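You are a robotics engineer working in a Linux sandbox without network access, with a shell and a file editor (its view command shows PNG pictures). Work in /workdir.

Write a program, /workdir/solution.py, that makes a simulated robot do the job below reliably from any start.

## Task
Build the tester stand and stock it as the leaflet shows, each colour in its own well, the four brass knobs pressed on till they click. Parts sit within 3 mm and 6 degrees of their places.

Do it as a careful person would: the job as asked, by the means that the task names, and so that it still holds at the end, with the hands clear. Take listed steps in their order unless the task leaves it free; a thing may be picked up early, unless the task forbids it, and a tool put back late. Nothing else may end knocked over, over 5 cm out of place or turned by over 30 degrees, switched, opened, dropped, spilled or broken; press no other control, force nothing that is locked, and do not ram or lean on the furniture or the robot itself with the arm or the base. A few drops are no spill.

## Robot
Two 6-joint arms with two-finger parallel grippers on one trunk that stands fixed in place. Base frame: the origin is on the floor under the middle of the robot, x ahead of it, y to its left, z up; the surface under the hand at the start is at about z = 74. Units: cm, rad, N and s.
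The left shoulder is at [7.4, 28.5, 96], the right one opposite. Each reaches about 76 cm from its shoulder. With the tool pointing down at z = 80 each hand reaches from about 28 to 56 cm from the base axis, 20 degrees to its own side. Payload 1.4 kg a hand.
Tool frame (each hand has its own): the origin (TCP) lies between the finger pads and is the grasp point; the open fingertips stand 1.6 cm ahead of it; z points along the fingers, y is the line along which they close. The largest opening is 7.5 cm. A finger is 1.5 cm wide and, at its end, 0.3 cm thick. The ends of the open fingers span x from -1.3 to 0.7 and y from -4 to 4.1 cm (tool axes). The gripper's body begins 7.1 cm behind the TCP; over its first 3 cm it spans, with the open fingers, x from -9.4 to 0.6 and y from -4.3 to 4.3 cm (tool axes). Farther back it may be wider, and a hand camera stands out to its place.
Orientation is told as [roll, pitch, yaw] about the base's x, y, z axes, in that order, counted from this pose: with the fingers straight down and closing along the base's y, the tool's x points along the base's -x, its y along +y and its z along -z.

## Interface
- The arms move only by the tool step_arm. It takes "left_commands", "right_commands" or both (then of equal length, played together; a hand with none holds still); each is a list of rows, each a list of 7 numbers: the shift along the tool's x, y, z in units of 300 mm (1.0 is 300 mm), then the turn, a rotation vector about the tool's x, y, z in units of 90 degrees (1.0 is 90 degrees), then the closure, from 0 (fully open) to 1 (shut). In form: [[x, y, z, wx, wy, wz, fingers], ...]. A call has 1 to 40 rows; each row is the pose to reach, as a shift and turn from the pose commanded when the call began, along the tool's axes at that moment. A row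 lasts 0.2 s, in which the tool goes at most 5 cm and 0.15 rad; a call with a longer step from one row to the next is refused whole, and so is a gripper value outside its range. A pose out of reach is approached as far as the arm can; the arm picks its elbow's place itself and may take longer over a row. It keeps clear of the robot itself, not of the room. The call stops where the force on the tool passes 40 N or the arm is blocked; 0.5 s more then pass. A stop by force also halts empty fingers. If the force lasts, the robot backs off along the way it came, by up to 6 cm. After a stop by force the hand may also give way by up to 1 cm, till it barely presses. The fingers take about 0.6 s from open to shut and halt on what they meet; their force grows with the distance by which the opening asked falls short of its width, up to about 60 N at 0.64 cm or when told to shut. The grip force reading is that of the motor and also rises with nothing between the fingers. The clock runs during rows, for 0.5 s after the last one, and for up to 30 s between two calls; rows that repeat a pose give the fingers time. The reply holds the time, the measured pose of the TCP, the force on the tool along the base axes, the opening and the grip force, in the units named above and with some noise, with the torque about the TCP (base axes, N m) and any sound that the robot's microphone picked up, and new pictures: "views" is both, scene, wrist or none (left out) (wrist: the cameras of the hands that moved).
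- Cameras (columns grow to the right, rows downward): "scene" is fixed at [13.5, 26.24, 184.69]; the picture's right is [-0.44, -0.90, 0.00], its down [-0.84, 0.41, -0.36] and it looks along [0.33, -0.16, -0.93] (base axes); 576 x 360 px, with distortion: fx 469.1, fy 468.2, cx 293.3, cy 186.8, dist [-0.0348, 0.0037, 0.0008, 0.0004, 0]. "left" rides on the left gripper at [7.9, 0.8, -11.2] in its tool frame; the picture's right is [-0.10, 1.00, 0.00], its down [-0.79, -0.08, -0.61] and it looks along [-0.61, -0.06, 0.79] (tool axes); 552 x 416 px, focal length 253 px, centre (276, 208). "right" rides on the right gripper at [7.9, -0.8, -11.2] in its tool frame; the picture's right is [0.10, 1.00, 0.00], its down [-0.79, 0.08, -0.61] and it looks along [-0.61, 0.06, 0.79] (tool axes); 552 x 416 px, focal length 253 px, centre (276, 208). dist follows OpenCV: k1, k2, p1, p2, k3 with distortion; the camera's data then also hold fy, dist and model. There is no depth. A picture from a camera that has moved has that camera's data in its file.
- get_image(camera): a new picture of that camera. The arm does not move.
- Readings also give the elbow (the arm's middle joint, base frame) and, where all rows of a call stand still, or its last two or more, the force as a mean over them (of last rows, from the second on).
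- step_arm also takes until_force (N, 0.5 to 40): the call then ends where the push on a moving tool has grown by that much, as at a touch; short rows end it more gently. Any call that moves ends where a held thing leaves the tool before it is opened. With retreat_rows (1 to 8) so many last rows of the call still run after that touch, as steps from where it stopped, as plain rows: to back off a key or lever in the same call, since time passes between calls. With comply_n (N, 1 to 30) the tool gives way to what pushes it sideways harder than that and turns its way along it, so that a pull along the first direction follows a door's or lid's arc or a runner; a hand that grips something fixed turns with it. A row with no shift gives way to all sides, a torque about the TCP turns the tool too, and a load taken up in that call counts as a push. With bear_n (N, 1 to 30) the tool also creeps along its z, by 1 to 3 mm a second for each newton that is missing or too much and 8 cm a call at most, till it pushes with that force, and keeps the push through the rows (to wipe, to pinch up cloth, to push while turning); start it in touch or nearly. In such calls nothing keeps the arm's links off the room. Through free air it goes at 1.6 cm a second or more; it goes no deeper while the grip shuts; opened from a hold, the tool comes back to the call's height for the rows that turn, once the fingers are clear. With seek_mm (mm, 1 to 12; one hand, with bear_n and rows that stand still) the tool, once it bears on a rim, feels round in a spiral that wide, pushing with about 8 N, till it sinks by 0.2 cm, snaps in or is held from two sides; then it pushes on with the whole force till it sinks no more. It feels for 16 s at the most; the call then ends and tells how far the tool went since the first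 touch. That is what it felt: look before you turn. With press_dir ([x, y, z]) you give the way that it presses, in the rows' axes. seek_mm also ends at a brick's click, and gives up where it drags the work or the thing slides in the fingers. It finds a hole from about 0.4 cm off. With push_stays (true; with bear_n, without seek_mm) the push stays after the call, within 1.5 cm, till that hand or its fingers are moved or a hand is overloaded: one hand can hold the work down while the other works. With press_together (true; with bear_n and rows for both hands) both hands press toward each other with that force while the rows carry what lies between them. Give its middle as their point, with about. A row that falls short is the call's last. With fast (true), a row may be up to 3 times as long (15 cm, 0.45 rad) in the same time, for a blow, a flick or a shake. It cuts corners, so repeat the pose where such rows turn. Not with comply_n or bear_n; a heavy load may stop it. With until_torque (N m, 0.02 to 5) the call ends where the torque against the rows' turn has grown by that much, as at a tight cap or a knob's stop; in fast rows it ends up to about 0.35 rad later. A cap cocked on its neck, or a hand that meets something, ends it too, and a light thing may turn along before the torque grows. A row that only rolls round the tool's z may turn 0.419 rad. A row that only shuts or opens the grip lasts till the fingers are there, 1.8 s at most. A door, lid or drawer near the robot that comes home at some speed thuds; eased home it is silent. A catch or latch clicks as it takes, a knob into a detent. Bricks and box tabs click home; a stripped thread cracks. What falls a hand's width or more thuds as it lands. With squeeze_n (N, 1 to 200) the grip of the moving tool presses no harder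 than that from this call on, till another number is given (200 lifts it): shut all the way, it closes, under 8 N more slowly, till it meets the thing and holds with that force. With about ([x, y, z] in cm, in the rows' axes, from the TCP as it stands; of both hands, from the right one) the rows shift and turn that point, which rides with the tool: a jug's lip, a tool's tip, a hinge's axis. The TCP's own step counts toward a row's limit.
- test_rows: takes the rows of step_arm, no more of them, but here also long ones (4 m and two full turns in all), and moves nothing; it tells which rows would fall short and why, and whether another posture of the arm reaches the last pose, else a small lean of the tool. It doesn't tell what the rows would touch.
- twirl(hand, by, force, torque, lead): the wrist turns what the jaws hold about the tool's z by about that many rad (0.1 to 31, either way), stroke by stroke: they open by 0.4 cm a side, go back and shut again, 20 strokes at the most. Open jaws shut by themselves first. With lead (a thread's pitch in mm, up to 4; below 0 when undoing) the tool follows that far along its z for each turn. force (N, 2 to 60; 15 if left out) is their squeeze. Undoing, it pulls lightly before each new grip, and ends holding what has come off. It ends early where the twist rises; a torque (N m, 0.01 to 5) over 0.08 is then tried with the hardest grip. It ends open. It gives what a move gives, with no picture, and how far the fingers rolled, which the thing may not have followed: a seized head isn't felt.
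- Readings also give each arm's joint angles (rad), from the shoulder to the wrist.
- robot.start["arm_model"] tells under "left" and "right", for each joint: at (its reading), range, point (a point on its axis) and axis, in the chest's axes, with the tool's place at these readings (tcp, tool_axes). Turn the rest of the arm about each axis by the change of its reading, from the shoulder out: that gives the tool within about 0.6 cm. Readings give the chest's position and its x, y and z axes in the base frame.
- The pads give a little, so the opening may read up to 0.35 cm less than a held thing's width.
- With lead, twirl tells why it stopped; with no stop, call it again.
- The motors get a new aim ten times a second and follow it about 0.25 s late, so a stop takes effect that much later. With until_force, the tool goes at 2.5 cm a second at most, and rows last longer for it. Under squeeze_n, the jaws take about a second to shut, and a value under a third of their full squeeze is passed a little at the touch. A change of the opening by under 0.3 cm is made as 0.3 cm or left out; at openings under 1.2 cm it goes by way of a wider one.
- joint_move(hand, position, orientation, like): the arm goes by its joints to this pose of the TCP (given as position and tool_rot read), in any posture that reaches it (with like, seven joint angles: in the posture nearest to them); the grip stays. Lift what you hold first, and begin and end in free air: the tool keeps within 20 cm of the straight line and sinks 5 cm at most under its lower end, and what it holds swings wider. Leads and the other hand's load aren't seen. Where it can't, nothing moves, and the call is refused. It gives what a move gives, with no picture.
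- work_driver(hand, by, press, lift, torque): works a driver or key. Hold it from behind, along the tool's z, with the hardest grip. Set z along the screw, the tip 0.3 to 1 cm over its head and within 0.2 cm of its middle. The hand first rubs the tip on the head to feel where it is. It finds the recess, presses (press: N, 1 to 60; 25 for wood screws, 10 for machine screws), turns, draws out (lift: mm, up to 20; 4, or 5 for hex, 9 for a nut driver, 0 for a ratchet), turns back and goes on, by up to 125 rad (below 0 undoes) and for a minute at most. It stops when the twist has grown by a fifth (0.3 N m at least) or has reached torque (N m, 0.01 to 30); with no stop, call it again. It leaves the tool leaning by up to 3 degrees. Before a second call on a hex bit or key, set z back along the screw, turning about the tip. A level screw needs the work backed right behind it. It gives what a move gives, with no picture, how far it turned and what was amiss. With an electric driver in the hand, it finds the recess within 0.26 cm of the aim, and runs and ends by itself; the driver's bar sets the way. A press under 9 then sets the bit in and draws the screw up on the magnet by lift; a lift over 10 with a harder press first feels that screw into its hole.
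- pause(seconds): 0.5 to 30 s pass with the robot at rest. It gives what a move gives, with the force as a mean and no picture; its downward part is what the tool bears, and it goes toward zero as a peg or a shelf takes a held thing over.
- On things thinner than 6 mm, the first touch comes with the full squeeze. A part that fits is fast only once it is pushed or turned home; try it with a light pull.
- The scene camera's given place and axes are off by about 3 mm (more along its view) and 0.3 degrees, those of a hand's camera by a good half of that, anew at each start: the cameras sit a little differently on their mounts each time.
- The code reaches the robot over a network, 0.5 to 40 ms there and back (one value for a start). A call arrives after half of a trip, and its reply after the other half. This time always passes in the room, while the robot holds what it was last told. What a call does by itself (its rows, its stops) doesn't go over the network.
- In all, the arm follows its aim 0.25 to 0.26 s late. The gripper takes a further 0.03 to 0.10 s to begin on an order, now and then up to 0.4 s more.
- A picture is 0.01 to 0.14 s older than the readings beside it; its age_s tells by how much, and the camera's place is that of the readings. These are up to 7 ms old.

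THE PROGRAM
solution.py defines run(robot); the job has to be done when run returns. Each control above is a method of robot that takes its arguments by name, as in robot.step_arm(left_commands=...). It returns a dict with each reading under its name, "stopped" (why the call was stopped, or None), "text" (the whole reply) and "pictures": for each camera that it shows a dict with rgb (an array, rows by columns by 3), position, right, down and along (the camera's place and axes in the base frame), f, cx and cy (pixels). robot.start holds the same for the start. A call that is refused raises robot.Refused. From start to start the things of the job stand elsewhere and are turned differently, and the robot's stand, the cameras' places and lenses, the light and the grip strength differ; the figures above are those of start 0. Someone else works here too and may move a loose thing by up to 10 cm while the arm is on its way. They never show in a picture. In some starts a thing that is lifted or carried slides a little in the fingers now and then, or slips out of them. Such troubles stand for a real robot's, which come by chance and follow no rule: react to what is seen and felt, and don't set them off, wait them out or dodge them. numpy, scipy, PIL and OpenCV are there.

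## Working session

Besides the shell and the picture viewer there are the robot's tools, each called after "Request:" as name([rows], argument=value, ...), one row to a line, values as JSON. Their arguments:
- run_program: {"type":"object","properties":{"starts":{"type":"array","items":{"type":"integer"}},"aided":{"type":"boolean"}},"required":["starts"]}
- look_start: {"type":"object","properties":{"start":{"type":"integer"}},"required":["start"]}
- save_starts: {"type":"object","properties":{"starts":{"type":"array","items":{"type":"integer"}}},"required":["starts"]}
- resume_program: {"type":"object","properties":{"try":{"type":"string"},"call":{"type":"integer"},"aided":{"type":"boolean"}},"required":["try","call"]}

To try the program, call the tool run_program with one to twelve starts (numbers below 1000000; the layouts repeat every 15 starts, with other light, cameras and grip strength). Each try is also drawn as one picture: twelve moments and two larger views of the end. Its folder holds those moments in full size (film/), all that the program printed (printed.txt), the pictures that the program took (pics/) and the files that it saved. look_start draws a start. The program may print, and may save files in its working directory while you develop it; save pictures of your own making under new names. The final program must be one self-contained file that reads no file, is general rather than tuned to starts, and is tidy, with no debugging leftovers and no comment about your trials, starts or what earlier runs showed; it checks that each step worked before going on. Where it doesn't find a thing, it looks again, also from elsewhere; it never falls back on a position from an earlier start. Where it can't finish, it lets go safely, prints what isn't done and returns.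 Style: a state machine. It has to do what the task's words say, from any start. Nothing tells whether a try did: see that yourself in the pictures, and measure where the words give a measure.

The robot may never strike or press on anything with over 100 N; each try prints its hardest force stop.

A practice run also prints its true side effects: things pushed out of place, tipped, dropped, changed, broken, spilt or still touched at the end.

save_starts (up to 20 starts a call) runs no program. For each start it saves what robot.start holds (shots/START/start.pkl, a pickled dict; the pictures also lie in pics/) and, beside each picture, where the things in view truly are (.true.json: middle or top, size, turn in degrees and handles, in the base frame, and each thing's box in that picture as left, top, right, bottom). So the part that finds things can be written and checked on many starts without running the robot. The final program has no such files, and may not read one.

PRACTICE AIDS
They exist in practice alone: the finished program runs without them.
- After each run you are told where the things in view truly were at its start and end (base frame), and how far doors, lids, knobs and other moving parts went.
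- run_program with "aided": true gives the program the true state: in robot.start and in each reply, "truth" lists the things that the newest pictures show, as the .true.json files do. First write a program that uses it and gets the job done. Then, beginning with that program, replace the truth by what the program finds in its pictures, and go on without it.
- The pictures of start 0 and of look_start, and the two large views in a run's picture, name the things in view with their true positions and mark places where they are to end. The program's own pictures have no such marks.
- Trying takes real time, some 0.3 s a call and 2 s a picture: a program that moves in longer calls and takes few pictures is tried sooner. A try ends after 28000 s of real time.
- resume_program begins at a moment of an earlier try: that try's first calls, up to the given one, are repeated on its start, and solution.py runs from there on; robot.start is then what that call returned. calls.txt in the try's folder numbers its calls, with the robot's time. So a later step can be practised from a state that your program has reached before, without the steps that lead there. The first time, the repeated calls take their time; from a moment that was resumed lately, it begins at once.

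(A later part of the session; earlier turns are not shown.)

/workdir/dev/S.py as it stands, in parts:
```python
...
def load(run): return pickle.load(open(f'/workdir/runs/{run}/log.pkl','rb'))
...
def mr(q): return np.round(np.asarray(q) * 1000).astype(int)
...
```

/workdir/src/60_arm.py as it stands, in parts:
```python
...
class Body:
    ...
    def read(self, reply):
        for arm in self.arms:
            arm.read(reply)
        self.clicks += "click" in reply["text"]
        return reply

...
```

```bash
cd /workdir; cat src/90_job.py; cat dev/build.py dev/hooks.py dev/R.py dev/ov.py
```

```text
# ---------------------------------------------------------------- the job

VIEWS = [(29, 30, 101, 0, 12), (42, 30, 98, 0, 28), (34, 10, 98, -15, 20), (30, 42, 100, 25, 25), (24, 14, 102, -40, 8)]
PARKS = [VIEWS[0], VIEWS[3], (22, 52, 102, 50, 20)]
GRASP_LEEWAY = np.r_[0.2, 0.13, 0.16, rad([1.5, 3.0, 1.5])]
HOVER, MOST_MISHAPS = 0.9, 5


class State(Enum):
    SURVEY = auto()
    CALIBRATE = auto()
    READ_LEAFLET = auto()
    PLAN = auto()
    SHOVE = auto()
    PICK = auto()
    CARRY = auto()
    ALIGN = auto()
    INSERT = auto()
    PRESS = auto()
    RELEASE = auto()
    RECOVER = auto()
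    FINISH = auto()
    DONE = auto()


def view_joints(arm, view):
    x, y, z, yaw, pitch = view
    return arm.joints_for(tool_pose((x, MIRROR[arm.side] * y, z), MIRROR[arm.side] * rad(yaw), rad(pitch)))


def seat_leeway(thing):
    """How exactly a thing has to be lined up with its seat, as a twist about the middle of its underside."""
    x, y, _ = thing.shape.high
    return np.r_[0.07, 0.07, 0.02, np.minimum([0.12 / y, 0.12 / x], rad(1.5)), rad(10) if thing.grip.round else min(0.05 / max(x, y), rad(2))]


class Job:
    """A state machine: each state is the method of the same name, which returns the next state."""

    def __init__(self, robot):
        self.belief = Belief()
        self.body, self.scene = Body(robot, self.belief), Scene(self.belief)
        self.arms, self.state = self.body.arms, State.SURVEY
        self.steps = self.step = self.grasp = self.shoving = self.spin = self.trouble = None

    def run(self):
        while self.state is not State.DONE:
            try:
                self.state = getattr(self, self.state.name.lower())()
            except Trouble as trouble:
                self.trouble = trouble
                self.state = State.RECOVER

    # ---- helpers

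    @property
    def arm(self):
        return self.grasp.arm

    def look(self, arms, *needed):
        pictures = self.body.pictures(*arms)
        seen = [thing for picture in pictures for thing in self.scene.study(picture, needed)]
        for thing in needed:
            if thing not in seen:
                raise Trouble(f"the {thing.name} isn't to be seen")
        return pictures

    def travel(self, arm, goal):
        """Takes an arm to the goal, after parking the other one if it is in the way."""
        way = np.linspace(arm.q, goal, 10)[1:]
        if arm.gap_to_other(way, arm.other.q).min() < 3:
            posts = [view_joints(arm.other, view) for view in PARKS]
            arm.other.travel(max(posts, key=lambda post: min(arm.gap_to_other(way, post).min(), 5)), self.scene.known())
        arm.travel(goal, self.scene.known())

    def entry(self):
        """The held thing's pose as it is about to go into its seat."""
        return shift(z=self.step.seat.depth) @ self.step.seat.pose @ self.spin

    def post_watcher(self):
        """Puts the idle hand, if it can get there, where its camera sees the seat from another side than the working one."""
        step, watcher = self.step, self.arm.other
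        hold = step.seat.pose @ self.spin @ inv(step.thing.place)
        x, y, _ = step.thing.shape.high
        points = apply(step.seat.pose, lattice((-x, x), (-y, y), step.seat.depth + 0.3))
        bearing = yaw_of(hold[:3, :3] @ TOOL_DOWN)
        bearing = max(bearing + rad(80), -0.3) if watcher.side == "right" else min(bearing - rad(80), 0.3)
        if abs(bearing) > rad(100):
            bearing = 0.0
        planned = self.arm.joints_for(np.array([backed(hold, STAND_OFF), hold]))
        goal = viewpoint(watcher, points, bearing, 35, 23, self.scene.known(), planned)
        if goal is not None:
            watcher.set_opening(7.5)
            with suppress(NoWay):
                watcher.travel(goal, self.scene.known())

    def take_hold(self):
        arm, thing, hold = self.arm, self.grasp.thing, self.grasp.holds[0]
        planned = thing.pose
        arm.set_opening(thing.grip.opening)
        self.travel(arm, arm.joints_for(backed(planned @ hold, STAND_OFF)))
        self.look([arm], thing)
        if norm((thing.pose - planned)[:3, 3]) > 2.0:
            raise Trouble(f"the {thing.name} has been moved")
        arm.straight(thing.pose @ hold, pace=0.9)
        for _ in range(2):
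            arm.aim(frame(p=PINCH), thing.pose @ hold @ frame(p=PINCH), GRASP_LEEWAY)
            self.look([arm], thing)
            if arm.miss(frame(p=PINCH), thing.pose @ hold @ frame(p=PINCH), GRASP_LEEWAY, 0) < 2:
                break
        arm.shut(thing.grip.squeeze)
        if not thing.grip.size - 0.55 < arm.width < thing.grip.size + 0.3:
            raise Trouble(f"the fingers didn't close on the {thing.name}")

    def let_go(self, arm, opening):
        arm.rest()
        arm.set_opening(opening)
        arm.rest(3)
        arm.straight(backed(arm.pose, STAND_OFF), pace=0.9)

    # ---- states

    def survey(self):
        for view in VIEWS:
            arms = [arm for arm in self.arms if arm.clearance(view_joints(arm, view)[None], self.scene.known())[0] > 2.5]
            for arm in arms:
                self.travel(arm, view_joints(arm, view))
            for picture in self.look(arms):
                for thing in self.scene.missing():
                    self.scene.find(picture, thing)
            if not self.scene.missing() and view is not VIEWS[0]:
                return State.CALIBRATE if self.steps is None else State.PLAN
        raise Trouble("can't find the " + ", ".join(thing.name for thing in self.scene.missing()))

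    def calibrate(self):
        """Views known things from very different postures, which tells how far each arm is off its readings."""
        scene = self.scene
        for arm, outer in zip(self.arms, (scene.rack, scene.tray)):
            for thing, bearing, slope in ((outer, 10, 20), (scene.base, -10, 68), (scene.base, -50, 30)):
                points = apply(thing.pose, [(-3, 6 * MIRROR[arm.side], 3)])
                goal = viewpoint(arm, points, rad(bearing) * MIRROR[arm.side], slope, 26, scene.known())
                if goal is not None:
                    self.travel(arm, goal)
                    self.look([arm])
            self.travel(arm, view_joints(arm, VIEWS[0]))
        return State.READ_LEAFLET

    def read_leaflet(self):
        scene = self.scene
        for distance, slope in ((22, 25), (25, 35), (21, 15), (30, 30)):
            dots = apply(scene.leaflet.pose @ shift(-0.2), [*PLAN_DOTS, BLANK_PAPER])
            arm = self.body.right if dots[0, 1] < 0 else self.body.left
            goal = viewpoint(arm, dots, yaw_of(scene.easel.pose), slope, distance, scene.known())
            if goal is not None:
                self.travel(arm, goal)
                picture, = self.look([arm])
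                testers = scene.read_plan(picture) or scene.find(picture, scene.easel) and scene.read_plan(picture)
                if testers:
                    self.steps = leaflet_steps(scene, testers)
                    return State.PLAN
        raise Trouble("can't read the leaflet")

    def plan(self):
        if not self.steps:
            return State.FINISH
        step = self.step = self.steps[0]
        self.grasp = grasp_for(self.arms, self.scene, step)
        if self.grasp.cost > EASY_ENOUGH:
            if step.stopover:
                self.steps.insert(0, Step(step.thing, step.stopover))
                step.stopover = None
                return State.PLAN
            self.shoving = helpful_shove(self.arms, self.scene, step, self.grasp.cost)
            if self.shoving:
                return State.SHOVE
        if not np.isfinite(self.grasp.cost):
            raise Trouble(f"the {step.thing.name} is out of reach")
        return State.PICK

    def shove(self):
        self.grasp, thing = self.shoving.grasp, self.shoving.thing
        self.take_hold()
        arm, start = self.arm, thing.pose
        hold = inv(start) @ arm.pose
        length = sweep(arm, arm.q, arm.joints_for(self.shoving.pose @ hold))
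        shares = np.r_[np.linspace(0, 1, int(length / 1.5) + 3)[1:], 1, 1]
        arm.drag(slide(start, self.shoving.pose, shares) @ hold)
        moved = arm.pose @ inv(hold)
        thing.put(None, flat(*moved[:2, 3], yaw_of(moved)), sliding(0.6, 3))
        self.let_go(arm, thing.grip.opening)
        self.look([arm], thing)
        return State.PLAN

    def pick(self):
        self.take_hold()
        arm, thing = self.arm, self.step.thing
        lift = self.step.sites[0][1]
        thing.pinched_by(arm, self.grasp.holds[0])
        arm.load = thing
        arm.straight(shift(z=lift + 0.5) @ arm.pose, pace=0.4, rest=1)
        self.look([arm], thing)
        return State.CARRY

    def carry(self):
        arm, thing, seat = self.arm, self.step.thing, self.step.seat
        holds = seat.pose @ thing.grip.spins @ inv(thing.place)
        costs = awkwardness(arm, holds, seat.depth + LIFT, thing.grip.opening, self.scene.known())
        self.spin = thing.grip.spins[costs.argmin()]
        self.travel(arm, arm.joints_for(backed(self.entry() @ inv(thing.place), 4.0)))
        self.post_watcher()
        planned = seat.pose
        self.look(self.arms, thing, *seat.guides)
        if norm((seat.pose - planned)[:3, 3]) > 1.5:
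            return State.CARRY
        arm.straight(shift(z=HOVER + 0.3) @ self.entry() @ inv(thing.place), pace=0.8)
        return State.ALIGN

    def align(self):
        arm, thing = self.arm, self.step.thing
        leeway = seat_leeway(thing)
        for good_enough in (1.3, 1.5, 1.8, 2.1, 2.5, 3.0):
            arm.aim(thing.place, self.entry(), leeway, HOVER)
            self.look(self.arms, thing, *self.step.seat.guides)
            if arm.miss(thing.place, self.entry(), leeway, HOVER) < good_enough:
                return State.INSERT
        raise Trouble(f"can't line up the {thing.name}")

    def insert(self):
        arm, thing, seat = self.arm, self.step.thing, self.step.seat
        landing, _ = arm.nearest(thing.place, self.entry(), seat_leeway(thing), [1])
        depth = arm.sink(landing, seat.depth)
        if depth < 0.55 * seat.depth:
            raise Trouble(f"the {thing.name} didn't go in")
        return State.PRESS if self.step.clicks else State.RELEASE

    def press(self):
        arm, thing = self.arm, self.step.thing
        clicks, goal = self.body.clicks, arm.joints_for(shift(z=-0.2) @ arm.pose)
        for force in range(6, 34, 4):
            arm.bear(goal, force, thing.pose[:3, 3], rows=3)
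            if self.body.clicks > clicks:
                arm.bear(goal, force / 3, thing.pose[:3, 3])
                return State.RELEASE
        raise Trouble("the knob didn't click")

    def release(self):
        arm, step, thing = self.arm, self.step, self.step.thing
        thing.hand_over(step.seat.carrier)
        arm.load, thing.seat = None, step.seat
        thing.loosen(spreads(0.1, 1.0))
        self.let_go(arm, thing.grip.opening)
        self.look(self.arms, thing, *step.seat.guides)
        distance, degrees = step.error()
        if distance > 0.6 or degrees > 5:
            raise Trouble(f"the {thing.name} isn't seated")
        self.steps.pop(0)
        return State.PLAN

    def recover(self):
        if self.step and self.step.mishaps < 2 and self.arm.load and self.arm.width > self.step.thing.grip.size - 0.55:
            self.step.mishaps += 1
            self.arm.rest()
            self.arm.straight(shift(z=1.5) @ self.arm.pose)
            self.look(self.arms, self.step.thing)
            return State.CARRY
        print("Not done:", self.trouble)
        return State.DONE

    def finish(self):
        for arm in self.arms:
            self.travel(arm, view_joints(arm, VIEWS[0]))
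        return State.DONE


def run(robot):
    Job(robot).run()
# build.py [final] [stop=N] [from=RUN:CALL] [extra=file] [nopics]
import sys,glob,base64,os
os.chdir('/workdir'); A=dict((a.split('=')+[1])[:2] for a in sys.argv[1:])
s=''.join(open(f).read() for f in sorted(glob.glob('src/*.py')))
if 'final' not in A:
    s+=open('dev/hooks.py').read()
    if 'stop' in A: s+=f"STOP_AT = {A['stop']}\n"
    if 'nopics' in A: s+="SAVE_PICS = False\n"
    if 'from' in A:
        run,c=A['from'].split(':'); f=max(glob.glob(f'runs/{run}/s{int(c):04d}_*.pkl'),key=lambda f:('_plan' in f,os.path.getmtime(f))); print(f)
        s+=f"SNAPSHOT, FIRST_CALL = {base64.b64encode(open(f,'rb').read())!r}, {c}\n"
    if 'extra' in A: s+=open(A['extra']).read()
open('solution.py','w').write(s); compile(s,'solution.py','exec'); print(len(s.split('\n')),'lines')


# ======================= development hooks (never in the final program)
import pickle, io, os, sys, time, base64, zlib, traceback
np.set_printoptions(precision=2, suppress=True, linewidth=200)
DEV = dict(calls=0, t=0.0, job=None, fits=[], truth=None, n=0, rec=[])
LOGF = None
def log(*a):
    global LOGF
    if LOGF is None: LOGF = open('log.txt', 'w')
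    print(*a, file=LOGF, flush=True)
def mr(q): return np.round(np.asarray(q) * 1000).astype(int)
def tw(x): return np.r_[x[:3] * 10, np.degrees(x[3:])].round(1)
_call = Body.call
def call(self, control, **kw):
    DEV['calls'] += 1
    q0 = {a.side: a.q for a in self.arms}
    r = _call(self, control, **kw)
    DEV['t'] = r['time_s']
    if r.get('pictures'): DEV['truth'] = r.get('truth'); DEV['raw'] = r['pictures']
    who = sys._getframe(1).f_code.co_name
    if who == 'play':
        f = sys._getframe(2)
        who = f.f_code.co_name
        if who in ('follow', 'bear', 'rest'): who = f.f_back.f_code.co_name + '.' + who
    extra = [l for l in r['text'].split('\n') if 'sound' in l or 'click' in l or 'thud' in l or 'reach' in l or 'short' in l]
    for a in self.arms:
        rows = kw.get(a.side + '_commands')
        if (rows is not None and who != 'pictures' or kw.get('hand') == a.side) and (not DEV.get('quiet') or r['stopped'] or extra):
            log(f"  c{DEV['calls']} {r['time_s']:.1f} {a.side[0]} {who} n{len(rows or [])} dq{mr(a.q - q0[a.side])} p{a.pose[:3, 3]} w{a.width} F{r[a.side + '_contact_force']}", r['stopped'] or '', *extra)
    DEV['rec'].append(dict(n=DEV['calls'], who=who, kw=kw, r={k: v for k, v in r.items() if k not in ('pictures',)}, q={a.side: a.q for a in self.arms}, cmd={a.side: a.command for a in self.arms}))
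    return r
Body.call = call
_approach = Arm.approach
def approach(self, goal):
    free = ''.join(str(j) for j in range(6) if goal[j] != self.q[j]); DEV['quiet'] = True
    try: _approach(self, goal)
    finally: DEV['quiet'] = False
    log(f"  c{DEV['calls']} app {free} left{mr(goal - self.q)} {((self.pose_at(goal) - self.pose)[:3, 3] * 10).round(1)} drift{mr(self.drift)}")
Arm.approach = approach
_miss = Arm.miss
def miss(self, rider, goal, leeway, hover):
    m = _miss(self, rider, goal, leeway, hover)
    if sys._getframe(1).f_code.co_name != 'aim':
        q = self.nearest(rider, goal, leeway, [1] if hover else [])[0]
        log(f"     miss {m:.1f} {tw(untwist(inv(self.pose_at(q) @ rider) @ goal))} h{(self.pose @ rider - goal)[2, 3]:.2f}")
    return m
Arm.miss = miss
_sink = Arm.sink
def sink(self, *a):
    d = _sink(self, *a); log(f"     sunk {d:.2f} of {a[1]}"); return d
Arm.sink = sink
_run = Fit.run
def frun(self):
    _run(self); DEV['fits'].append(self); self.ok = False; self.who = sys._getframe(1).f_code.co_name; return self
Fit.run = frun
_accept = Fit.accept
def accept(self, *a):
    self.ok = True; _accept(self, *a)
Fit.accept = accept
def flush_fits(needed=()):
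    pics = {}
    for f in DEV['fits']: pics.setdefault(id(f.picture), []).append(f)
    for fs in pics.values():
        pic = fs[0].picture; side = pic.camera.carrier.side; k = 2
        msg = ('; '.join(f"{'' if f.ok else '!'}{'?' * (f.who == 'find')}{f.thing.name[:7]} {f.share:.2f}/{f.count}/{f.surprise:.1f}" + (f" {tw(f.x)}" if f.thing in needed else '') for f in fs if (f.thing in needed or f.who == 'find' and f.ok or f.who != 'find' and (not f.ok or f.surprise > 3))))
        if msg: log(f"   pic c{pic.number} {side[0]}:", msg)
        if SAVE_PICS:
            im = cv2.resize(cv2.cvtColor(np.clip(pic.colour * pic.white, 0, 255).astype(np.uint8), cv2.COLOR_RGB2BGR), None, fx=k, fy=k, interpolation=cv2.INTER_CUBIC)
            for f in {f.thing: f for f in fs if f.ok or f.who != 'find'}.values():
                if not len(f.edges): continue
                P, px, n = pic.project(f.relative, f.edges); s = pic.shows(px) & (P[:, 2] > 1)
                if not s.any(): continue
                o, c = pic.nearest_edges(px[s], n[s], 1.5)
                for q, oo, cc in zip(px[s], o, c):
                    cv2.circle(im, tuple(((q + .5) * k - .5).round().astype(int).tolist()), 1, ((0, 255, 0) if f.ok else (255, 255, 0)) if abs(oo) < .8 and cc > .1 else (0, 0, 255), -1)
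            cv2.imwrite(f"o{pic.number:04d}{side[0]}{'' if not os.path.exists(f'o{pic.number:04d}{side[0]}.jpg') else 'b'}.jpg", im, [cv2.IMWRITE_JPEG_QUALITY, 88])
    DEV['fits'] = []
_pictures = Body.pictures
def pictures(self, *arms):
    flush_fits()
    P = _pictures(self, *arms)
    for p in P: p.number = DEV['calls']
    if SAVE_PICS: pickle.dump((dumps(DEV['job']), {k: {a: b for a, b in v.items() if a != 'rgb'} for k, v in DEV['raw'].items()}, DEV['truth']), open(f"b{DEV['calls']:04d}.pkl", 'wb'))
    return P
Body.pictures = pictures
def true_offset(thing, base):
    T = DEV['truth'] or []
    def tp(t):
        m = [u for u in T if u['name'].endswith(t.name)]
        return min(m, key=lambda u: norm(t.pose[:2, 3] - u['centre'][:2])) if m else None
    a, b = tp(thing), tp(base)
    if a and b:
        B = flat(*b['centre'][:2], rad(b['yaw'] + 90)); B = B if abs(yaw_of(B)) < 1.6 else B @ frame(rot_z(np.pi))
        mid = apply(inv(base.pose) @ thing.pose, (thing.shape.low + thing.shape.high) / 2)
        return f"true {apply(inv(B), np.array(a['centre']))} z{a['foot_top_z']} yaw{a['yaw'] - b['yaw']:.0f} est {mid} yaw{np.degrees(yaw_of(inv(base.pose) @ thing.pose)):.1f}"
_look = Job.look
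def look(self, arms, *needed):
    try: return _look(self, arms, *needed)
    finally:
        flush_fits(needed)
        if needed and DEV['truth']:
            s = true_offset(needed[0], self.scene.base)
            if s: log('     ', s)
Job.look = look
_error = Step.error
def error(self):
    e = _error(self); log(f"     error {self.thing.name} {tw(untwist(inv(self.seat.pose) @ self.thing.pose))} {np.round(e, 2)}"); return e
Step.error = error
def constants():
    return {k: v for k, v in globals().items() if isinstance(v, (Shape, Grip))}
def dumps(job):
    names = {id(v): k for k, v in constants().items()}
    names.update({id(t.shape): 'tester:' + c for c, t in job.scene.testers.items()}); names[id(job.body.robot)] = 'robot'
    class P(pickle.Pickler):
        def persistent_id(s, o):
            if isinstance(o, type) and globals().get(o.__name__) is o and o.__module__ == Job.__module__: return 'class:' + o.__name__
            return 'state:' + o.name if isinstance(o, State) else names.get(id(o))
    f = io.BytesIO(); P(f, 2).dump(job); return zlib.compress(f.getvalue())
def loads(data, robot):
    class U(pickle.Unpickler):
        def persistent_load(s, k):
            kind, _, name = k.partition(':')
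            return robot if k == 'robot' else tester_bottle(name) if kind == 'tester' else globals()[name] if kind == 'class' else State[name] if kind == 'state' else globals()[k]
    return U(io.BytesIO(zlib.decompress(data))).load()
class Stop(BaseException): pass
def wrap_state(name):
    inner = getattr(Job, name)
    def state(self):
        what = self.steps[0].thing.name if self.steps else ''
        left = len(self.steps) if self.steps is not None else 99
        log(f"== c{DEV['calls']} t{DEV['t']:.0f} {name.upper()} {what} ({left})" + (f" TROUBLE {self.trouble}" if name == 'recover' else ''))
        open(f"s{DEV['calls']:04d}_{name}.pkl", 'wb').write(dumps(self))
        if name == 'plan' and left <= STOP_AT: raise Stop
        t0 = time.process_time()
        try: nxt = inner(self)
        finally: flush_fits()
        if name == 'plan' and nxt in (State.PICK, State.SHOVE):
            g = self.grasp if nxt is State.PICK else self.shoving.grasp
            log(f"     {g.arm.side} cost {g.cost:.1f} pinch {apply(g.holds[0], PINCH)} pitch {np.degrees(np.arccos(-g.holds[0][2, 2])):.0f} cpu {time.process_time() - t0:.1f}",
                '' if nxt is State.PICK else f"shove {g.thing.name} {tw(untwist(inv(g.thing.pose) @ self.shoving.pose))}")
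        if name == 'shove': log(f"     shove left {tw(untwist(inv(self.shoving.thing.pose) @ self.shoving.pose))}")
        if name == 'read_leaflet': log('    ', [s.thing.name for s in self.steps if 'tester' in s.thing.name])
        return nxt
    setattr(Job, name, state)
for _s in State:
    if _s is not State.DONE: wrap_state(_s.name.lower())
def run(robot):
    if SNAPSHOT:
        job = loads(base64.b64decode(SNAPSHOT), robot); job.body.read(robot.start); DEV['calls'] = FIRST_CALL; DEV['t'] = robot.start['time_s']
    else: job = Job(robot)
    DEV['job'] = job
    try:
        PREPARE(job)
        job.run()
    except Stop: print('stopped for development')
    except Exception: log(traceback.format_exc()); print(traceback.format_exc()[-600:])
    log(f"== end c{DEV['calls']} t{DEV['t']:.0f}")
    pickle.dump(DEV['rec'], open('rec.pkl', 'wb'))
def PREPARE(job): pass
SNAPSHOT, FIRST_CALL, STOP_AT, SAVE_PICS = None, 0, -1, True
# offline replay: job,pics,truth = at(run,call)
exec(open('/workdir/dev/S.py').read())
import os,json
exec(open('/workdir/dev/hooks.py').read())
LOGF=sys.stdout; os.makedirs('/workdir/tmp/o',exist_ok=True)
def png_for(d,side,meta):
    for f in sorted(glob.glob(f'{d}/pics/*_{side}.json')):
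        j=json.load(open(f))
        if j.get('age_s')==meta.get('age_s') and np.allclose(j['position'],meta['position']): return f[:-4]+'png'
def at(run,call):
    d=f'/workdir/runs/{run}'; data,raw,truth=pickle.load(open(f'{d}/b{call:04d}.pkl','rb')); job=loads(data,None); pics={}
    for side,meta in raw.items():
        arm=getattr(job.body,side); rgb=cv2.cvtColor(cv2.imread(png_for(d,side,meta)),cv2.COLOR_BGR2RGB)
        pics[side]=job.body.picture(dict(meta,rgb=rgb),arm); pics[side].number=call
    DEV['truth']=truth; DEV['job']=job
    return job,pics,truth
def show(needed=(),scale=.7,cols=2,crop=None):
    os.chdir('/workdir/tmp/o')
    for f in glob.glob('*.jpg'): os.remove(f)
    flush_fits(needed); mont(sorted(glob.glob('*.jpg')),'/workdir/tmp/m.png',scale,cols,crop=crop); os.chdir('/workdir')
# ov.py RUN scale cols call[side] ... : montage of overlays, turned upright
import sys,glob
sys.path.insert(0,'/workdir/dev')
from mont import mont
run=sys.argv[1]; F=[]
for a in sys.argv[4:]:
    n=a.rstrip('lrb'); F+=sorted(glob.glob(f'/workdir/runs/{run}/o{int(n):04d}{a[len(n):]}*.jpg'))
mont(F,'/workdir/tmp/m.png',float(sys.argv[2]),int(sys.argv[3]))
```

```bash
cd /workdir; cat dev/S.py dev/mont.py; cat tmp/x6.py; ls runs | tail -12; ls runs/023* | head -20; cat tmp/sc1.py
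```

```text
import glob,sys,pickle,time
sys.path.insert(0,'/workdir/dev')
exec(compile(''.join(open(f).read() for f in sorted(glob.glob('/workdir/src/*.py'))),'all','exec'))
from mont import mont
np.set_printoptions(precision=2,suppress=True,linewidth=170)
def read_pose(r,side): return frame(Rotation.from_euler('xyz',r[side+'_tool_rot']).as_matrix()@TOOL_DOWN,r[side+'_position'])
def cam_pose(d): return frame(Rotation.from_matrix(np.array([d['right'],d['down'],d['along']]).T).as_matrix(),d['position'])
def qcov(side,q,cam,sig):
    J=jacobian(side,q,cam[:3,3]); J=np.vstack([cam[:3,:3].T@J[:3],cam[:3,:3].T@J[3:]]); return J@np.diag(np.broadcast_to(sig,6)**2)@J.T
def draw(fits,k=2):
    pic=fits[0].picture; im=cv2.resize(cv2.cvtColor(pic.rgb,cv2.COLOR_RGB2BGR),None,fx=k,fy=k,interpolation=cv2.INTER_CUBIC)
    for f in fits:
        P,px,n=f.project(f.relative(f.x),f.edges); s=pic.shows(px)
        if not s.any(): continue
        o,c=pic.nearest_edges(px[s],n[s],1.5)
        for q,oo,cc in zip(px[s],o,c): cv2.circle(im,tuple(((q+.5)*k-.5).round().astype(int)),1,(0,255,0) if abs(oo)<.8 and cc>.1 else (0,0,255),-1)
    return im
def truth_pose(t,z=None): return flat(t['centre'][0],t['centre'][1],rad(t['yaw']+90),t['foot_top_z'][0] if z is None else z)
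def rectify(pic,Trel,o,du,dv,w,h,k=60,ticks=.5):
    # plane through o (object frame); picture right = du, up = dv; spans +-w, +-h
    U,V=np.meshgrid(np.arange(-w,w,1/k),np.arange(h,-h,-1/k)); o,du,dv=map(np.array,(o,du,dv))
    uv=pic.pixels(apply(Trel,o+U[...,None]*du+V[...,None]*dv)).astype(np.float32)
    im=cv2.remap(cv2.cvtColor((255*(pic.rgb/255.)**.75).astype(np.uint8),cv2.COLOR_RGB2BGR),uv[...,0],uv[...,1],cv2.INTER_CUBIC)
    u0,v0=o@du,o@dv
    for u in np.arange(np.ceil((u0-w)/ticks)*ticks,u0+w,ticks):
        c=int(round((u-u0+w)*k)); im[:8,c:c+1]=(0,255,255); im[::10,c:c+1]=(0,255,255); cv2.putText(im,'%g'%round(u*du.sum(),2),(c-10,20),0,.35,(0,255,255))
    for v in np.arange(np.ceil((v0-h)/ticks)*ticks,v0+h,ticks):
        r=int(round((v0+h-v)*k)); im[r:r+1,:8]=(0,255,255); im[r:r+1,::10]=(0,255,255); cv2.putText(im,'%g'%round(v,2),(10,r+4),0,.35,(0,255,255))
    return im
def load(run): return pickle.load(open(f'/workdir/runs/{run}/log.pkl','rb'))
def rawpic(l,sig=[.01,.015,.02,.03,.03,.04]):
    side=l['side'];d=l['r']['pictures'][side];cam=cam_pose(d);q=inverse(side,read_pose(l['r'],side))
    pic=Picture(d,cam,qcov(side,q,cam,sig)+spreads(.2,.3)); pic.block_gripper(nominal_mount(side),l['r'][side+'_width'],side); return pic
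def plot(series,xr,yr,title='',w=300,h=260,gs=10):
    im=np.full((h,w,3),255,np.uint8); X=lambda x:int((x-xr[0])/(xr[1]-xr[0])*w); Y=lambda y:int((yr[1]-y)/(yr[1]-yr[0])*h)
    for g in np.arange(-100,101)*gs: c=(0,0,0) if g==0 else (220,220,220); cv2.line(im,(X(g),0),(X(g),h),c); cv2.line(im,(0,Y(g)),(w,Y(g)),c)
    for (xs,ys),c in zip(series,[(200,0,0),(0,0,220),(0,150,0),(200,0,200)]*5):
        for x,y in zip(xs,ys): cv2.circle(im,(X(x),Y(y)),2,c,-1)
    cv2.putText(im,title,(3,12),0,.45,(0,0,0)); cv2.rectangle(im,(0,0),(w-1,h-1),0); return im
def mr(q): return np.round(np.asarray(q) * 1000).astype(int)
def tw(x): return np.r_[x[:3] * 10, np.degrees(x[3:])].round(1)
import cv2,numpy as np,sys
def mont(files,out,scale=1.5,cols=2,rot=True,crop=None,label=True):
    ims=[]
    for f in files:
        im=cv2.imread(f) if isinstance(f,str) else f
        if crop: im=im[crop[1]:crop[3],crop[0]:crop[2]]
        if rot: im=cv2.rotate(im,cv2.ROTATE_180)
        im=cv2.resize(im,None,fx=scale,fy=scale,interpolation=cv2.INTER_CUBIC)
        if isinstance(f,str) and label: cv2.putText(im,f.split('/')[-1],(5,15),0,.5,(0,255,255),1)
        ims.append(im)
    H=max(i.shape[0] for i in ims);W=max(i.shape[1] for i in ims)
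    ims=[cv2.copyMakeBorder(i,0,H-i.shape[0],0,W-i.shape[1],0) for i in ims]
    while len(ims)%cols: ims.append(ims[0]*0)
    cv2.imwrite(out,np.vstack([np.hstack(ims[i:i+cols]) for i in range(0,len(ims),cols)]))
if __name__=='__main__':
    mont(sys.argv[4:],sys.argv[1],float(sys.argv[2]),int(sys.argv[3]))
def PREPARE(job):
    body = job.body; out = []; R = body.robot; DEV['quiet'] = True
    def jm(a, c):
        T = forward(a.side, c); ang = Rotation.from_matrix(T[:3, :3] @ TOOL_DOWN).as_euler("xyz"); t = DEV['t']
        r = body.call("joint_move", hand=a.side, position=T[:3, 3].tolist(), orientation=ang.tolist()); a.command = c
        return r
    a = body.left; a.travel(view_joints(a, VIEWS[0]), [])
    for view in [(44, 16, 93, 0, 25), (66, 38, 93, 0, 30)]:
        a.travel(view_joints(a, view), []); g = a.q.copy(); log('view', g)
        lo, hi = a.command_for(g - 1.5 * a.RUN_UP, -np.ones(6)), a.command_for(g, np.ones(6))
        def rep(tag, f, n=10):
            for _ in range(n):
                t = DEV['t']; r = f()
                log(tag, f"{DEV['t'] - t:.1f}", mr(a.q - g), ((forward(a.side, a.q) - forward(a.side, g))[:3, 3] * 10).round(1), r['left_joint angles'] if 'left_joint angles' in r else '')
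        rep('jm', lambda: (jm(a, lo), jm(a, hi))[1])
        rep('st', lambda: (a.play([lo] * 2), a.play([a.command_for(g - s * a.RUN_UP, np.ones(6)) for s in (1, .5, 0, 0, 0)]))[1])
        rep('sj', lambda: (a.play([lo] * 2), jm(a, hi))[1])
    log(jm(a, hi)['text'])
    raise Stop
019_start13
019_start14
020_start2
020_start3
020_start6
020_start8
021_start1
022_start2
022_start3
022_start6
022_start8
023_start1
calls.txt
film
film.png
log.txt
pics
printed.txt
rec.pkl
solution.py
exec(open('/workdir/dev/S.py').read())
run,side,a,b=sys.argv[1],sys.argv[2],int(sys.argv[3]),int(sys.argv[4])
for r in pickle.load(open(f'runs/{run}/rec.pkl','rb')):
    rows=r['kw'].get(side+'_commands')
    if not a<=r['n']<=b or not rows: continue
    T=forward(side,r['cmd'][side]); path=np.array([inverse(side,T@twist(np.array(w[:6])*np.repeat([30,np.pi/2],3))) for w in rows]); q=r['q'][side]
    W=lambda q:linkage(side,q)[1]; rr=lambda q:norm(W(q)[3]-W(q)[1])
    print(r['n'],r['who'][:12].ljust(12),len(rows),'el %.2f'%q[2],'q-cmd',mr(q-path[-1]),'dcmd',mr(path[-1]-r['cmd'][side]),'lo',mr(path.min(0)-path[-1])[1:4],'dq',mr(q-last) if 'last' in dir() else '','rad %.1f'%((rr(q)-rr(path[-1]))*10))
    last=q
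```

```bash
cd /workdir; cut -c1-200 runs/023_start1/log.txt | tail -95
```

```text
view [-0.38  0.31  1.69  0.75 -0.16 -0.35]
jm 1.4 [ 0 -1  3 -9 -1 -3] [ 1.3 -0.5  0.1] [0.377, 0.307, 0.0, 1.689, 0.744, 1.728, 0.353]
jm 1.6 [-1 -2  4 -7  0 -3] [ 0.5 -0.6  0.1] [0.379, 0.304, 0.0, 1.693, 0.744, 1.728, 0.353]
jm 1.4 [-3  1 -6 -4 -4 -2] [ 2.  -1.6  1.6] [0.38, 0.309, 0.0, 1.681, 0.749, 1.731, 0.354]
jm 1.5 [ 0 -4  3 -8 -1 -1] [ 1.2 -0.2  1.2] [0.377, 0.304, 0.0, 1.689, 0.744, 1.728, 0.351]
jm 1.5 [-2  2 -5 -4 -2 -1] [ 2.  -1.3  1. ] [0.379, 0.309, 0.0, 1.682, 0.749, 1.73, 0.351]
jm 1.5 [ 0  2 -3 -4  1  0] [ 1.7 -0.9  0.5] [0.377, 0.309, 0.0, 1.684, 0.747, 1.726, 0.351]
jm 1.5 [  0  -4   5 -13   2  -1] [ 1.6 -1.   1. ] [0.377, 0.304, 0.0, 1.691, 0.74, 1.726, 0.351]
jm 1.5 [ 1  1  1 -6  1 -1] [ 1.2 -0.3 -0.2] [0.375, 0.309, 0.0, 1.686, 0.747, 1.726, 0.353]
jm 1.5 [  0  -5   6 -13   2  -1] [ 1.5 -0.8  0.9] [0.377, 0.304, 0.0, 1.691, 0.74, 1.726, 0.351]
jm 1.5 [ 0 -2  0 -8  2  2] [ 1.8 -1.1  1.2] [0.377, 0.305, 0.0, 1.688, 0.744, 1.726, 0.349]
st 2.8 [1 2 2 0 5 4] [-0.6  0.2 -1.3] [0.375, 0.309, 0.0, 1.689, 0.75, 1.721, 0.346]
st 2.6 [-3  1 -2  1 -1  1] [-0.1 -0.8  0.1] [0.38, 0.307, 0.0, 1.686, 0.752, 1.73, 0.349]
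st 2.8 [-1 -3  5 -2  0 -2] [-1.  -0.1 -0.2] [0.377, 0.304, 0.0, 1.691, 0.749, 1.726, 0.351]
st 2.6 [-3 -1  5 -4 -2  5] [-0.7 -0.3 -1. ] [0.379, 0.309, 0.0, 1.689, 0.749, 1.728, 0.346]
st 2.7 [ 2  1  5 -7  5  6] [ 0.3  0.  -1.3] [0.375, 0.307, 0.0, 1.693, 0.744, 1.723, 0.346]
st 2.6 [-2  4  3 -3 -1  3] [-0.4 -0.3 -2.1] [0.379, 0.311, 0.0, 1.689, 0.75, 1.728, 0.347]
st 2.7 [ 1  1  4 -7  1  2] [ 0.6  0.1 -1. ] [0.375, 0.307, 0.0, 1.691, 0.745, 1.726, 0.349]
st 2.6 [ 0 -2  1  3 -1  5] [-0.9  0.7  0.1] [0.377, 0.305, 0.0, 1.689, 0.752, 1.728, 0.346]
st 2.6 [ 2 -1  4 -2  4  1] [-0.4  0.4 -0.8] [0.375, 0.305, 0.0, 1.693, 0.747, 1.724, 0.349]
st 2.7 [-1 -4  8 -4  2  3] [-1.2 -0.1 -0.5] [0.379, 0.302, 0.0, 1.696, 0.747, 1.726, 0.347]
sj 1.9 [ 1 -4  1 -6  4  0] [ 1.2 -0.5  1.4] [0.375, 0.305, 0.0, 1.686, 0.745, 1.724, 0.351]
sj 1.8 [-1  0 -4 -5 -3 -4] [ 2.  -1.   1.5] [0.377, 0.307, 0.0, 1.684, 0.747, 1.73, 0.354]
sj 1.9 [ 0 -1  0 -8  0 -3] [ 1.9 -0.8  1.1] [0.377, 0.305, 0.0, 1.688, 0.744, 1.728, 0.353]
sj 2.0 [-1  0  2 -5  0 -3] [ 0.7 -0.7  0. ] [0.377, 0.307, 0.0, 1.688, 0.747, 1.726, 0.353]
sj 1.9 [-2 -1 -1 -7 -5  0] [ 1.6 -0.9  0.9] [0.379, 0.307, 0.0, 1.684, 0.745, 1.731, 0.351]
sj 1.8 [ 0  1 -2 -4  0  2] [ 1.4 -0.4  0.5] [0.377, 0.307, 0.0, 1.686, 0.745, 1.728, 0.349]
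sj 1.9 [-1 -1  4 -8 -1 -3] [ 0.7 -0.8 -0.3] [0.379, 0.305, 0.0, 1.693, 0.742, 1.728, 0.354]
sj 1.9 [-3  0 -2 -7 -4 -3] [ 1.7 -1.6  0.9] [0.38, 0.307, 0.0, 1.684, 0.745, 1.731, 0.353]
sj 1.8 [-1 -3  1 -8 -1 -4] [ 1.5 -0.9  1. ] [0.379, 0.305, 0.0, 1.688, 0.744, 1.728, 0.354]
sj 1.9 [  0  -3   5 -10  -2  -2] [ 1.2 -0.4  0.5] [0.377, 0.304, 0.0, 1.693, 0.742, 1.728, 0.351]
view [0.15 1.15 0.35 1.15 0.07 0.13]
jm 1.6 [-3  3 28 10 -6 -2] [ -7.   -1.6 -11.3] [-0.143, 1.159, 0.0, 0.377, 1.161, 1.504, -0.124]
jm 1.5 [ -2  -4  32 -10  -5  -1] [-2.5 -0.8 -6.8] [-0.143, 1.157, 0.0, 0.37, 1.147, 1.503, -0.126]
jm 1.5 [-3 16 -8  5 -7 -3] [-0.7 -0.8 -6.9] [-0.143, 1.169, 0.0, 0.347, 1.152, 1.504, -0.124]
jm 1.5 [ -2  12 -16   7  -2  -2] [ 0.4 -1.  -2. ] [-0.143, 1.154, 0.0, 0.36, 1.143, 1.501, -0.126]
jm 1.5 [ -4  20 -11  11  -7  -1] [-1.6 -1.7 -8.3] [-0.141, 1.171, 0.0, 0.344, 1.157, 1.504, -0.126]
jm 1.6 [-3 14 -5  8 -6 -1] [-1.8 -1.  -6.9] [-0.143, 1.159, 0.0, 0.367, 1.147, 1.503, -0.126]
jm 1.5 [ -2  -6  25 -10  -2  -2] [-1.2 -0.8 -3.8] [-0.145, 1.15, 0.0, 0.374, 1.141, 1.501, -0.124]
jm 1.5 [ -2  15 -28  12  -3   0] [ 0.8 -0.7 -0.6] [-0.143, 1.166, 0.0, 0.332, 1.157, 1.503, -0.126]
jm 1.5 [-2 10  2  6 -4 -2] [-2.1 -1.1 -6.5] [-0.143, 1.162, 0.0, 0.358, 1.154, 1.503, -0.126]
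jm 1.5 [ -1 -11  40 -23  -4   0] [-0.5  0.1 -4.5] [-0.145, 1.136, 0.0, 0.407, 1.119, 1.503, -0.126]
st 2.9 [  0  -6  39 -10  -1   1] [-3.7 -0.5 -8. ] [-0.145, 1.154, 0.0, 0.38, 1.147, 1.499, -0.127]
st 2.8 [  0  -9  74 -21   0   5] [ -6.9  -0.9 -16.7] [-0.147, 1.152, 0.0, 0.412, 1.136, 1.497, -0.131]
st 2.9 [  1 -11  74 -19  -1   1] [ -7.3  -0.4 -15.7] [-0.147, 1.143, 0.0, 0.428, 1.131, 1.499, -0.127]
st 2.8 [  2  44 -50  41   2   3] [ -4.1   0.2 -11.8] [-0.147, 1.18, 0.0, 0.337, 1.171, 1.497, -0.129]
st 2.9 [ -1  -4  58 -19  -1   2] [ -4.8  -1.  -14.7] [-0.145, 1.154, 0.0, 0.401, 1.136, 1.499, -0.129]
st 2.8 [ 2 16 22  5  4  3] [ -5.7  -0.1 -16. ] [-0.148, 1.173, 0.0, 0.368, 1.157, 1.494, -0.129]
st 2.9 [ 2  1 33 -3  2  2] [ -4.7   0.1 -10.5] [-0.147, 1.159, 0.0, 0.377, 1.152, 1.496, -0.129]
st 2.8 [ 0  7 17  4 -3  0] [-4.2 -0.2 -9.8] [-0.145, 1.159, 0.0, 0.377, 1.15, 1.501, -0.127]
st 2.8 [-1 -2 60 -7 -1  3] [ -8.1  -1.3 -17.3] [-0.145, 1.152, 0.0, 0.414, 1.141, 1.499, -0.129]
st 2.9 [  3  -6  29 -13   5   1] [-1.4  0.6 -4.6] [-0.148, 1.15, 0.0, 0.375, 1.141, 1.494, -0.127]
sj 1.9 [ -1  25 -24  17  -3   0] [-1.5 -0.5 -7.4] [-0.145, 1.18, 0.0, 0.325, 1.169, 1.501, -0.127]
sj 1.9 [-2  5 -1  3 -3 -1] [-0.8 -0.9 -2.9] [-0.143, 1.154, 0.0, 0.361, 1.147, 1.501, -0.126]
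sj 2.0 [ -2 -22  62 -29  -3  -1] [-2.  -1.1 -5. ] [-0.143, 1.134, 0.0, 0.407, 1.124, 1.501, -0.126]
sj 1.9 [-2 -1 13 -8 -2 -1] [-0.  -0.8 -2.9] [-0.143, 1.148, 0.0, 0.375, 1.136, 1.501, -0.126]
sj 2.3 [ -1 -16  53 -22  -4  -3] [-2.5 -0.6 -6.1] [-0.145, 1.131, 0.0, 0.419, 1.121, 1.503, -0.124]
sj 1.9 [ -3 -10  29 -14  -4   0] [-0.8 -1.1 -2.7] [-0.141, 1.138, 0.0, 0.394, 1.127, 1.504, -0.126]
sj 1.9 [ -2 -21  58 -23  -2  -3] [-2.8 -1.4 -4.8] [-0.145, 1.141, 0.0, 0.393, 1.136, 1.499, -0.126]
sj 1.9 [ -1 -19  32 -25  -1  -2] [ 1.8 -0.5  2.4] [-0.145, 1.141, 0.0, 0.372, 1.131, 1.499, -0.126]
sj 1.8 [-3 -1 30 -5 -4 -1] [-3.5 -1.3 -8.2] [-0.143, 1.145, 0.0, 0.398, 1.134, 1.503, -0.126]
sj 1.9 [ -2 -17  27 -22  -5  -1] [1.8 0.1 2.8] [-0.143, 1.143, 0.0, 0.367, 1.134, 1.504, -0.126]
time_s: 136.9
left_position: [63.04, 37.65, 90.88]
left_tool_rot: [-0.002, -0.491, -0.001]
left_contact_force: [0.0, 0.3, 2.8]
left_wrist_torque: [0.05, -0.08, 0.07]
left_width: 7.52
left_gripper_force: 0.1
left_joint angles: [-0.143, 1.147, 0.0, 0.37, 1.14, 1.501, -0.129]
left_elbow: [31.79, 33.7, 106.91]
right_position: [30.77, -33.97, 102.12]
right_tool_rot: [0.005, 0.002, 0.014]
right_contact_force: [-1.0, 1.5, 0.9]
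right_wrist_torque: [0.01, 0.01, 0.0]
right_width: 7.52
right_gripper_force: 0.1
right_joint angles: [-0.136, 0.098, 0.0, 1.56, 1.487, 1.566, -0.15]
right_elbow: [10.51, -30.6, 122.31]
chest position: [0.01, -0.0, 96.0]
chest axes: [[1.0, 0.0, 0.0], [0.0, 1.0, 0.0], [0.0, 0.0, 1.0]]
== end c125 t137
```

```bash
cd /workdir; cat > tmp/n1.py <<'E'
exec(open('/workdir/dev/S.py').read())
R=pickle.load(open('runs/023_start1/rec.pkl','rb'))
np.set_printoptions(precision=3)
for r in R[60:72]: print(r['r']['right_position'],r['r']['right_tool_rot'],r['r']['right_joint angles'],mr(r['q']['right']))
P=np.array([r['r']['right_position'] for r in R[20:]]);A=np.array([r['r']['right_tool_rot'] for r in R[20:]]);print(P.std(0),A.std(0)*1000, np.array([r['q']['right'] for r in R[20:]]).std(0)*1000)
# joint readings vs q
for run in ('022_start2','022_start8'):
  R=pickle.load(open(f'runs/{run}/rec.pkl','rb'))
  for side in ('left','right'):
    J=np.array([r['r'][side+'_joint angles'] for r in R])[:,[0,1,3,4,5,6]]; Q=np.array([r['q'][side] for r in R])
    for j in range(6):
        A=np.c_[J[:,j],np.ones(len(J))]; c=np.linalg.lstsq(A,Q[:,j],rcond=None)[0]; print(side,j,c,'sd',((A@c-Q[:,j])*1000).std().round(2),end=' | ')
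    print()
E
python3 tmp/n1.py
```

```text
[30.77, -33.96, 102.12] [0.005, 0.002, 0.014] [-0.136, 0.098, 0.0, 1.56, 1.487, 1.566, -0.15] [-135   97 1560 1487   -5 -149]
[30.77, -33.96, 102.12] [0.005, 0.002, 0.014] [-0.136, 0.098, 0.0, 1.56, 1.487, 1.566, -0.15] [-135   97 1560 1487   -5 -149]
[30.77, -33.97, 102.12] [0.005, 0.002, 0.014] [-0.136, 0.098, 0.0, 1.56, 1.487, 1.566, -0.15] [-136   97 1560 1487   -5 -150]
[30.77, -33.96, 102.12] [0.005, 0.002, 0.014] [-0.136, 0.098, 0.0, 1.56, 1.487, 1.566, -0.15] [-135   97 1560 1487   -5 -149]
[30.77, -33.96, 102.12] [0.005, 0.002, 0.014] [-0.136, 0.098, 0.0, 1.56, 1.487, 1.566, -0.15] [-135   97 1560 1487   -5 -149]
[30.77, -33.97, 102.12] [0.005, 0.002, 0.014] [-0.136, 0.098, 0.0, 1.56, 1.487, 1.566, -0.15] [-136   97 1560 1487   -5 -150]
[30.77, -33.96, 102.12] [0.005, 0.002, 0.014] [-0.136, 0.098, 0.0, 1.56, 1.487, 1.566, -0.15] [-135   97 1560 1487   -5 -149]
[30.77, -33.97, 102.12] [0.005, 0.002, 0.014] [-0.136, 0.098, 0.0, 1.56, 1.487, 1.566, -0.15] [-136   97 1560 1487   -5 -150]
[30.77, -33.96, 102.12] [0.005, 0.002, 0.014] [-0.136, 0.098, 0.0, 1.56, 1.487, 1.566, -0.15] [-135   97 1560 1487   -5 -149]
[30.77, -33.96, 102.12] [0.005, 0.002, 0.014] [-0.136, 0.098, 0.0, 1.56, 1.487, 1.566, -0.15] [-135   97 1560 1487   -5 -149]
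[30.77, -33.97, 102.12] [0.005, 0.002, 0.014] [-0.136, 0.098, 0.0, 1.56, 1.487, 1.566, -0.15] [-136   97 1560 1487   -5 -150]
[30.77, -33.97, 102.12] [0.005, 0.002, 0.014] [-0.136, 0.098, 0.0, 1.56, 1.487, 1.566, -0.15] [-136   97 1560 1487   -5 -150]
[0.003 0.005 0.   ] [0.    0.    0.814] [0.262 0.114 0.125 0.014 0.002 0.613]
left 0 [-1. -0.] sd 0.67 | left 1 [1. 0.] sd 1.33 | left 2 [ 1. -0.] sd 2.28 | left 3 [ 1. -0.] sd 1.75 | left 4 [-1.     1.571] sd 0.94 | left 5 [-1. -0.] sd 1.12 | 
right 0 [1. 0.] sd 0.7 | right 1 [1. 0.] sd 0.85 | right 2 [ 1.    -0.001] sd 1.31 | right 3 [ 1.001 -0.   ] sd 1.45 | right 4 [ 1.    -1.571] sd 1.08 | right 5 [1. 0.] sd 0.92 | 
left 0 [-1. -0.] sd 0.7 | left 1 [1. 0.] sd 0.75 | left 2 [1.    0.001] sd 1.18 | left 3 [ 1. -0.] sd 1.44 | left 4 [-1.    1.57] sd 0.98 | left 5 [-0.999 -0.   ] sd 0.89 | 
right 0 [1. 0.] sd 0.72 | right 1 [ 1. -0.] sd 1.12 | right 2 [1.    0.001] sd 1.79 | right 3 [0.999 0.   ] sd 1.68 | right 4 [ 1.    -1.571] sd 1.0 | right 5 [1. 0.] sd 1.08 | 
```

```bash
cd /workdir; tail -12 runs/022_start2/log.txt | cut -c1-220; python3 dev/ov.py 022_start2 0.6 2 159 163; ls runs/022_start2/pics | tail -4
```

```text
  c159 333.7 l straight.follow n7 dq[  19    1 -180  187    6   21] p[52.16  3.37 90.82] w7.42 F[-9.0, 3.5, -2.0] 
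   pic c160 l: slotted 0.92/228/0.6 [-0.3  0.3 -0.7 -0.3  0.4 -0.1]; side pa 0.81/16/0.6 [-0.2  0.   0.   0.  -0.1 -0. ]
   pic c160 r: slotted 0.81/344/0.8 [0.1 0.2 0.6 0.1 0.  0.1]; side pa 0.93/42/0.8 [ 0.1 -0.2  0.3 -0.2  0.  -0.1]; side pa 0.91/58/0.5 [-0.   0.2  0.1  0.  -0.   0.1]
      true [ 5.64  0.01 10.5 ] z[83.8, 85.2] yaw0 est [ 5.68  0.03 10.51] yaw-0.2
     error slotted shelf [-0.6  0.4 -0.1 -0.1  0.3 -0.1] [0.07 0.28]
== c160 t334 PLAN knob (16)
     right cost 0.5 pinch [0.  0.  1.3] pitch 40 cpu 0.2 
== c160 t334 PICK knob (16)
  c161 340.6 l travel.follow n23 dq[  494 -1207  1267   -19  -351  -901] p[ 28.89  29.82 101.08] w7.42 F[3.1, -1.1, 3.1] 
  c162 344.9 r travel.follow n18 dq[-495  520 -361   43 -156 -189] p[ 55.77 -22.21  81.59] w3.04 F[-6.5, -1.3, 1.8] 
== c163 t346 RECOVER knob (16) TROUBLE the knob isn't to be seen
== end c163 t346
193_right.json
193_right.png
196_right.json
196_right.png
```

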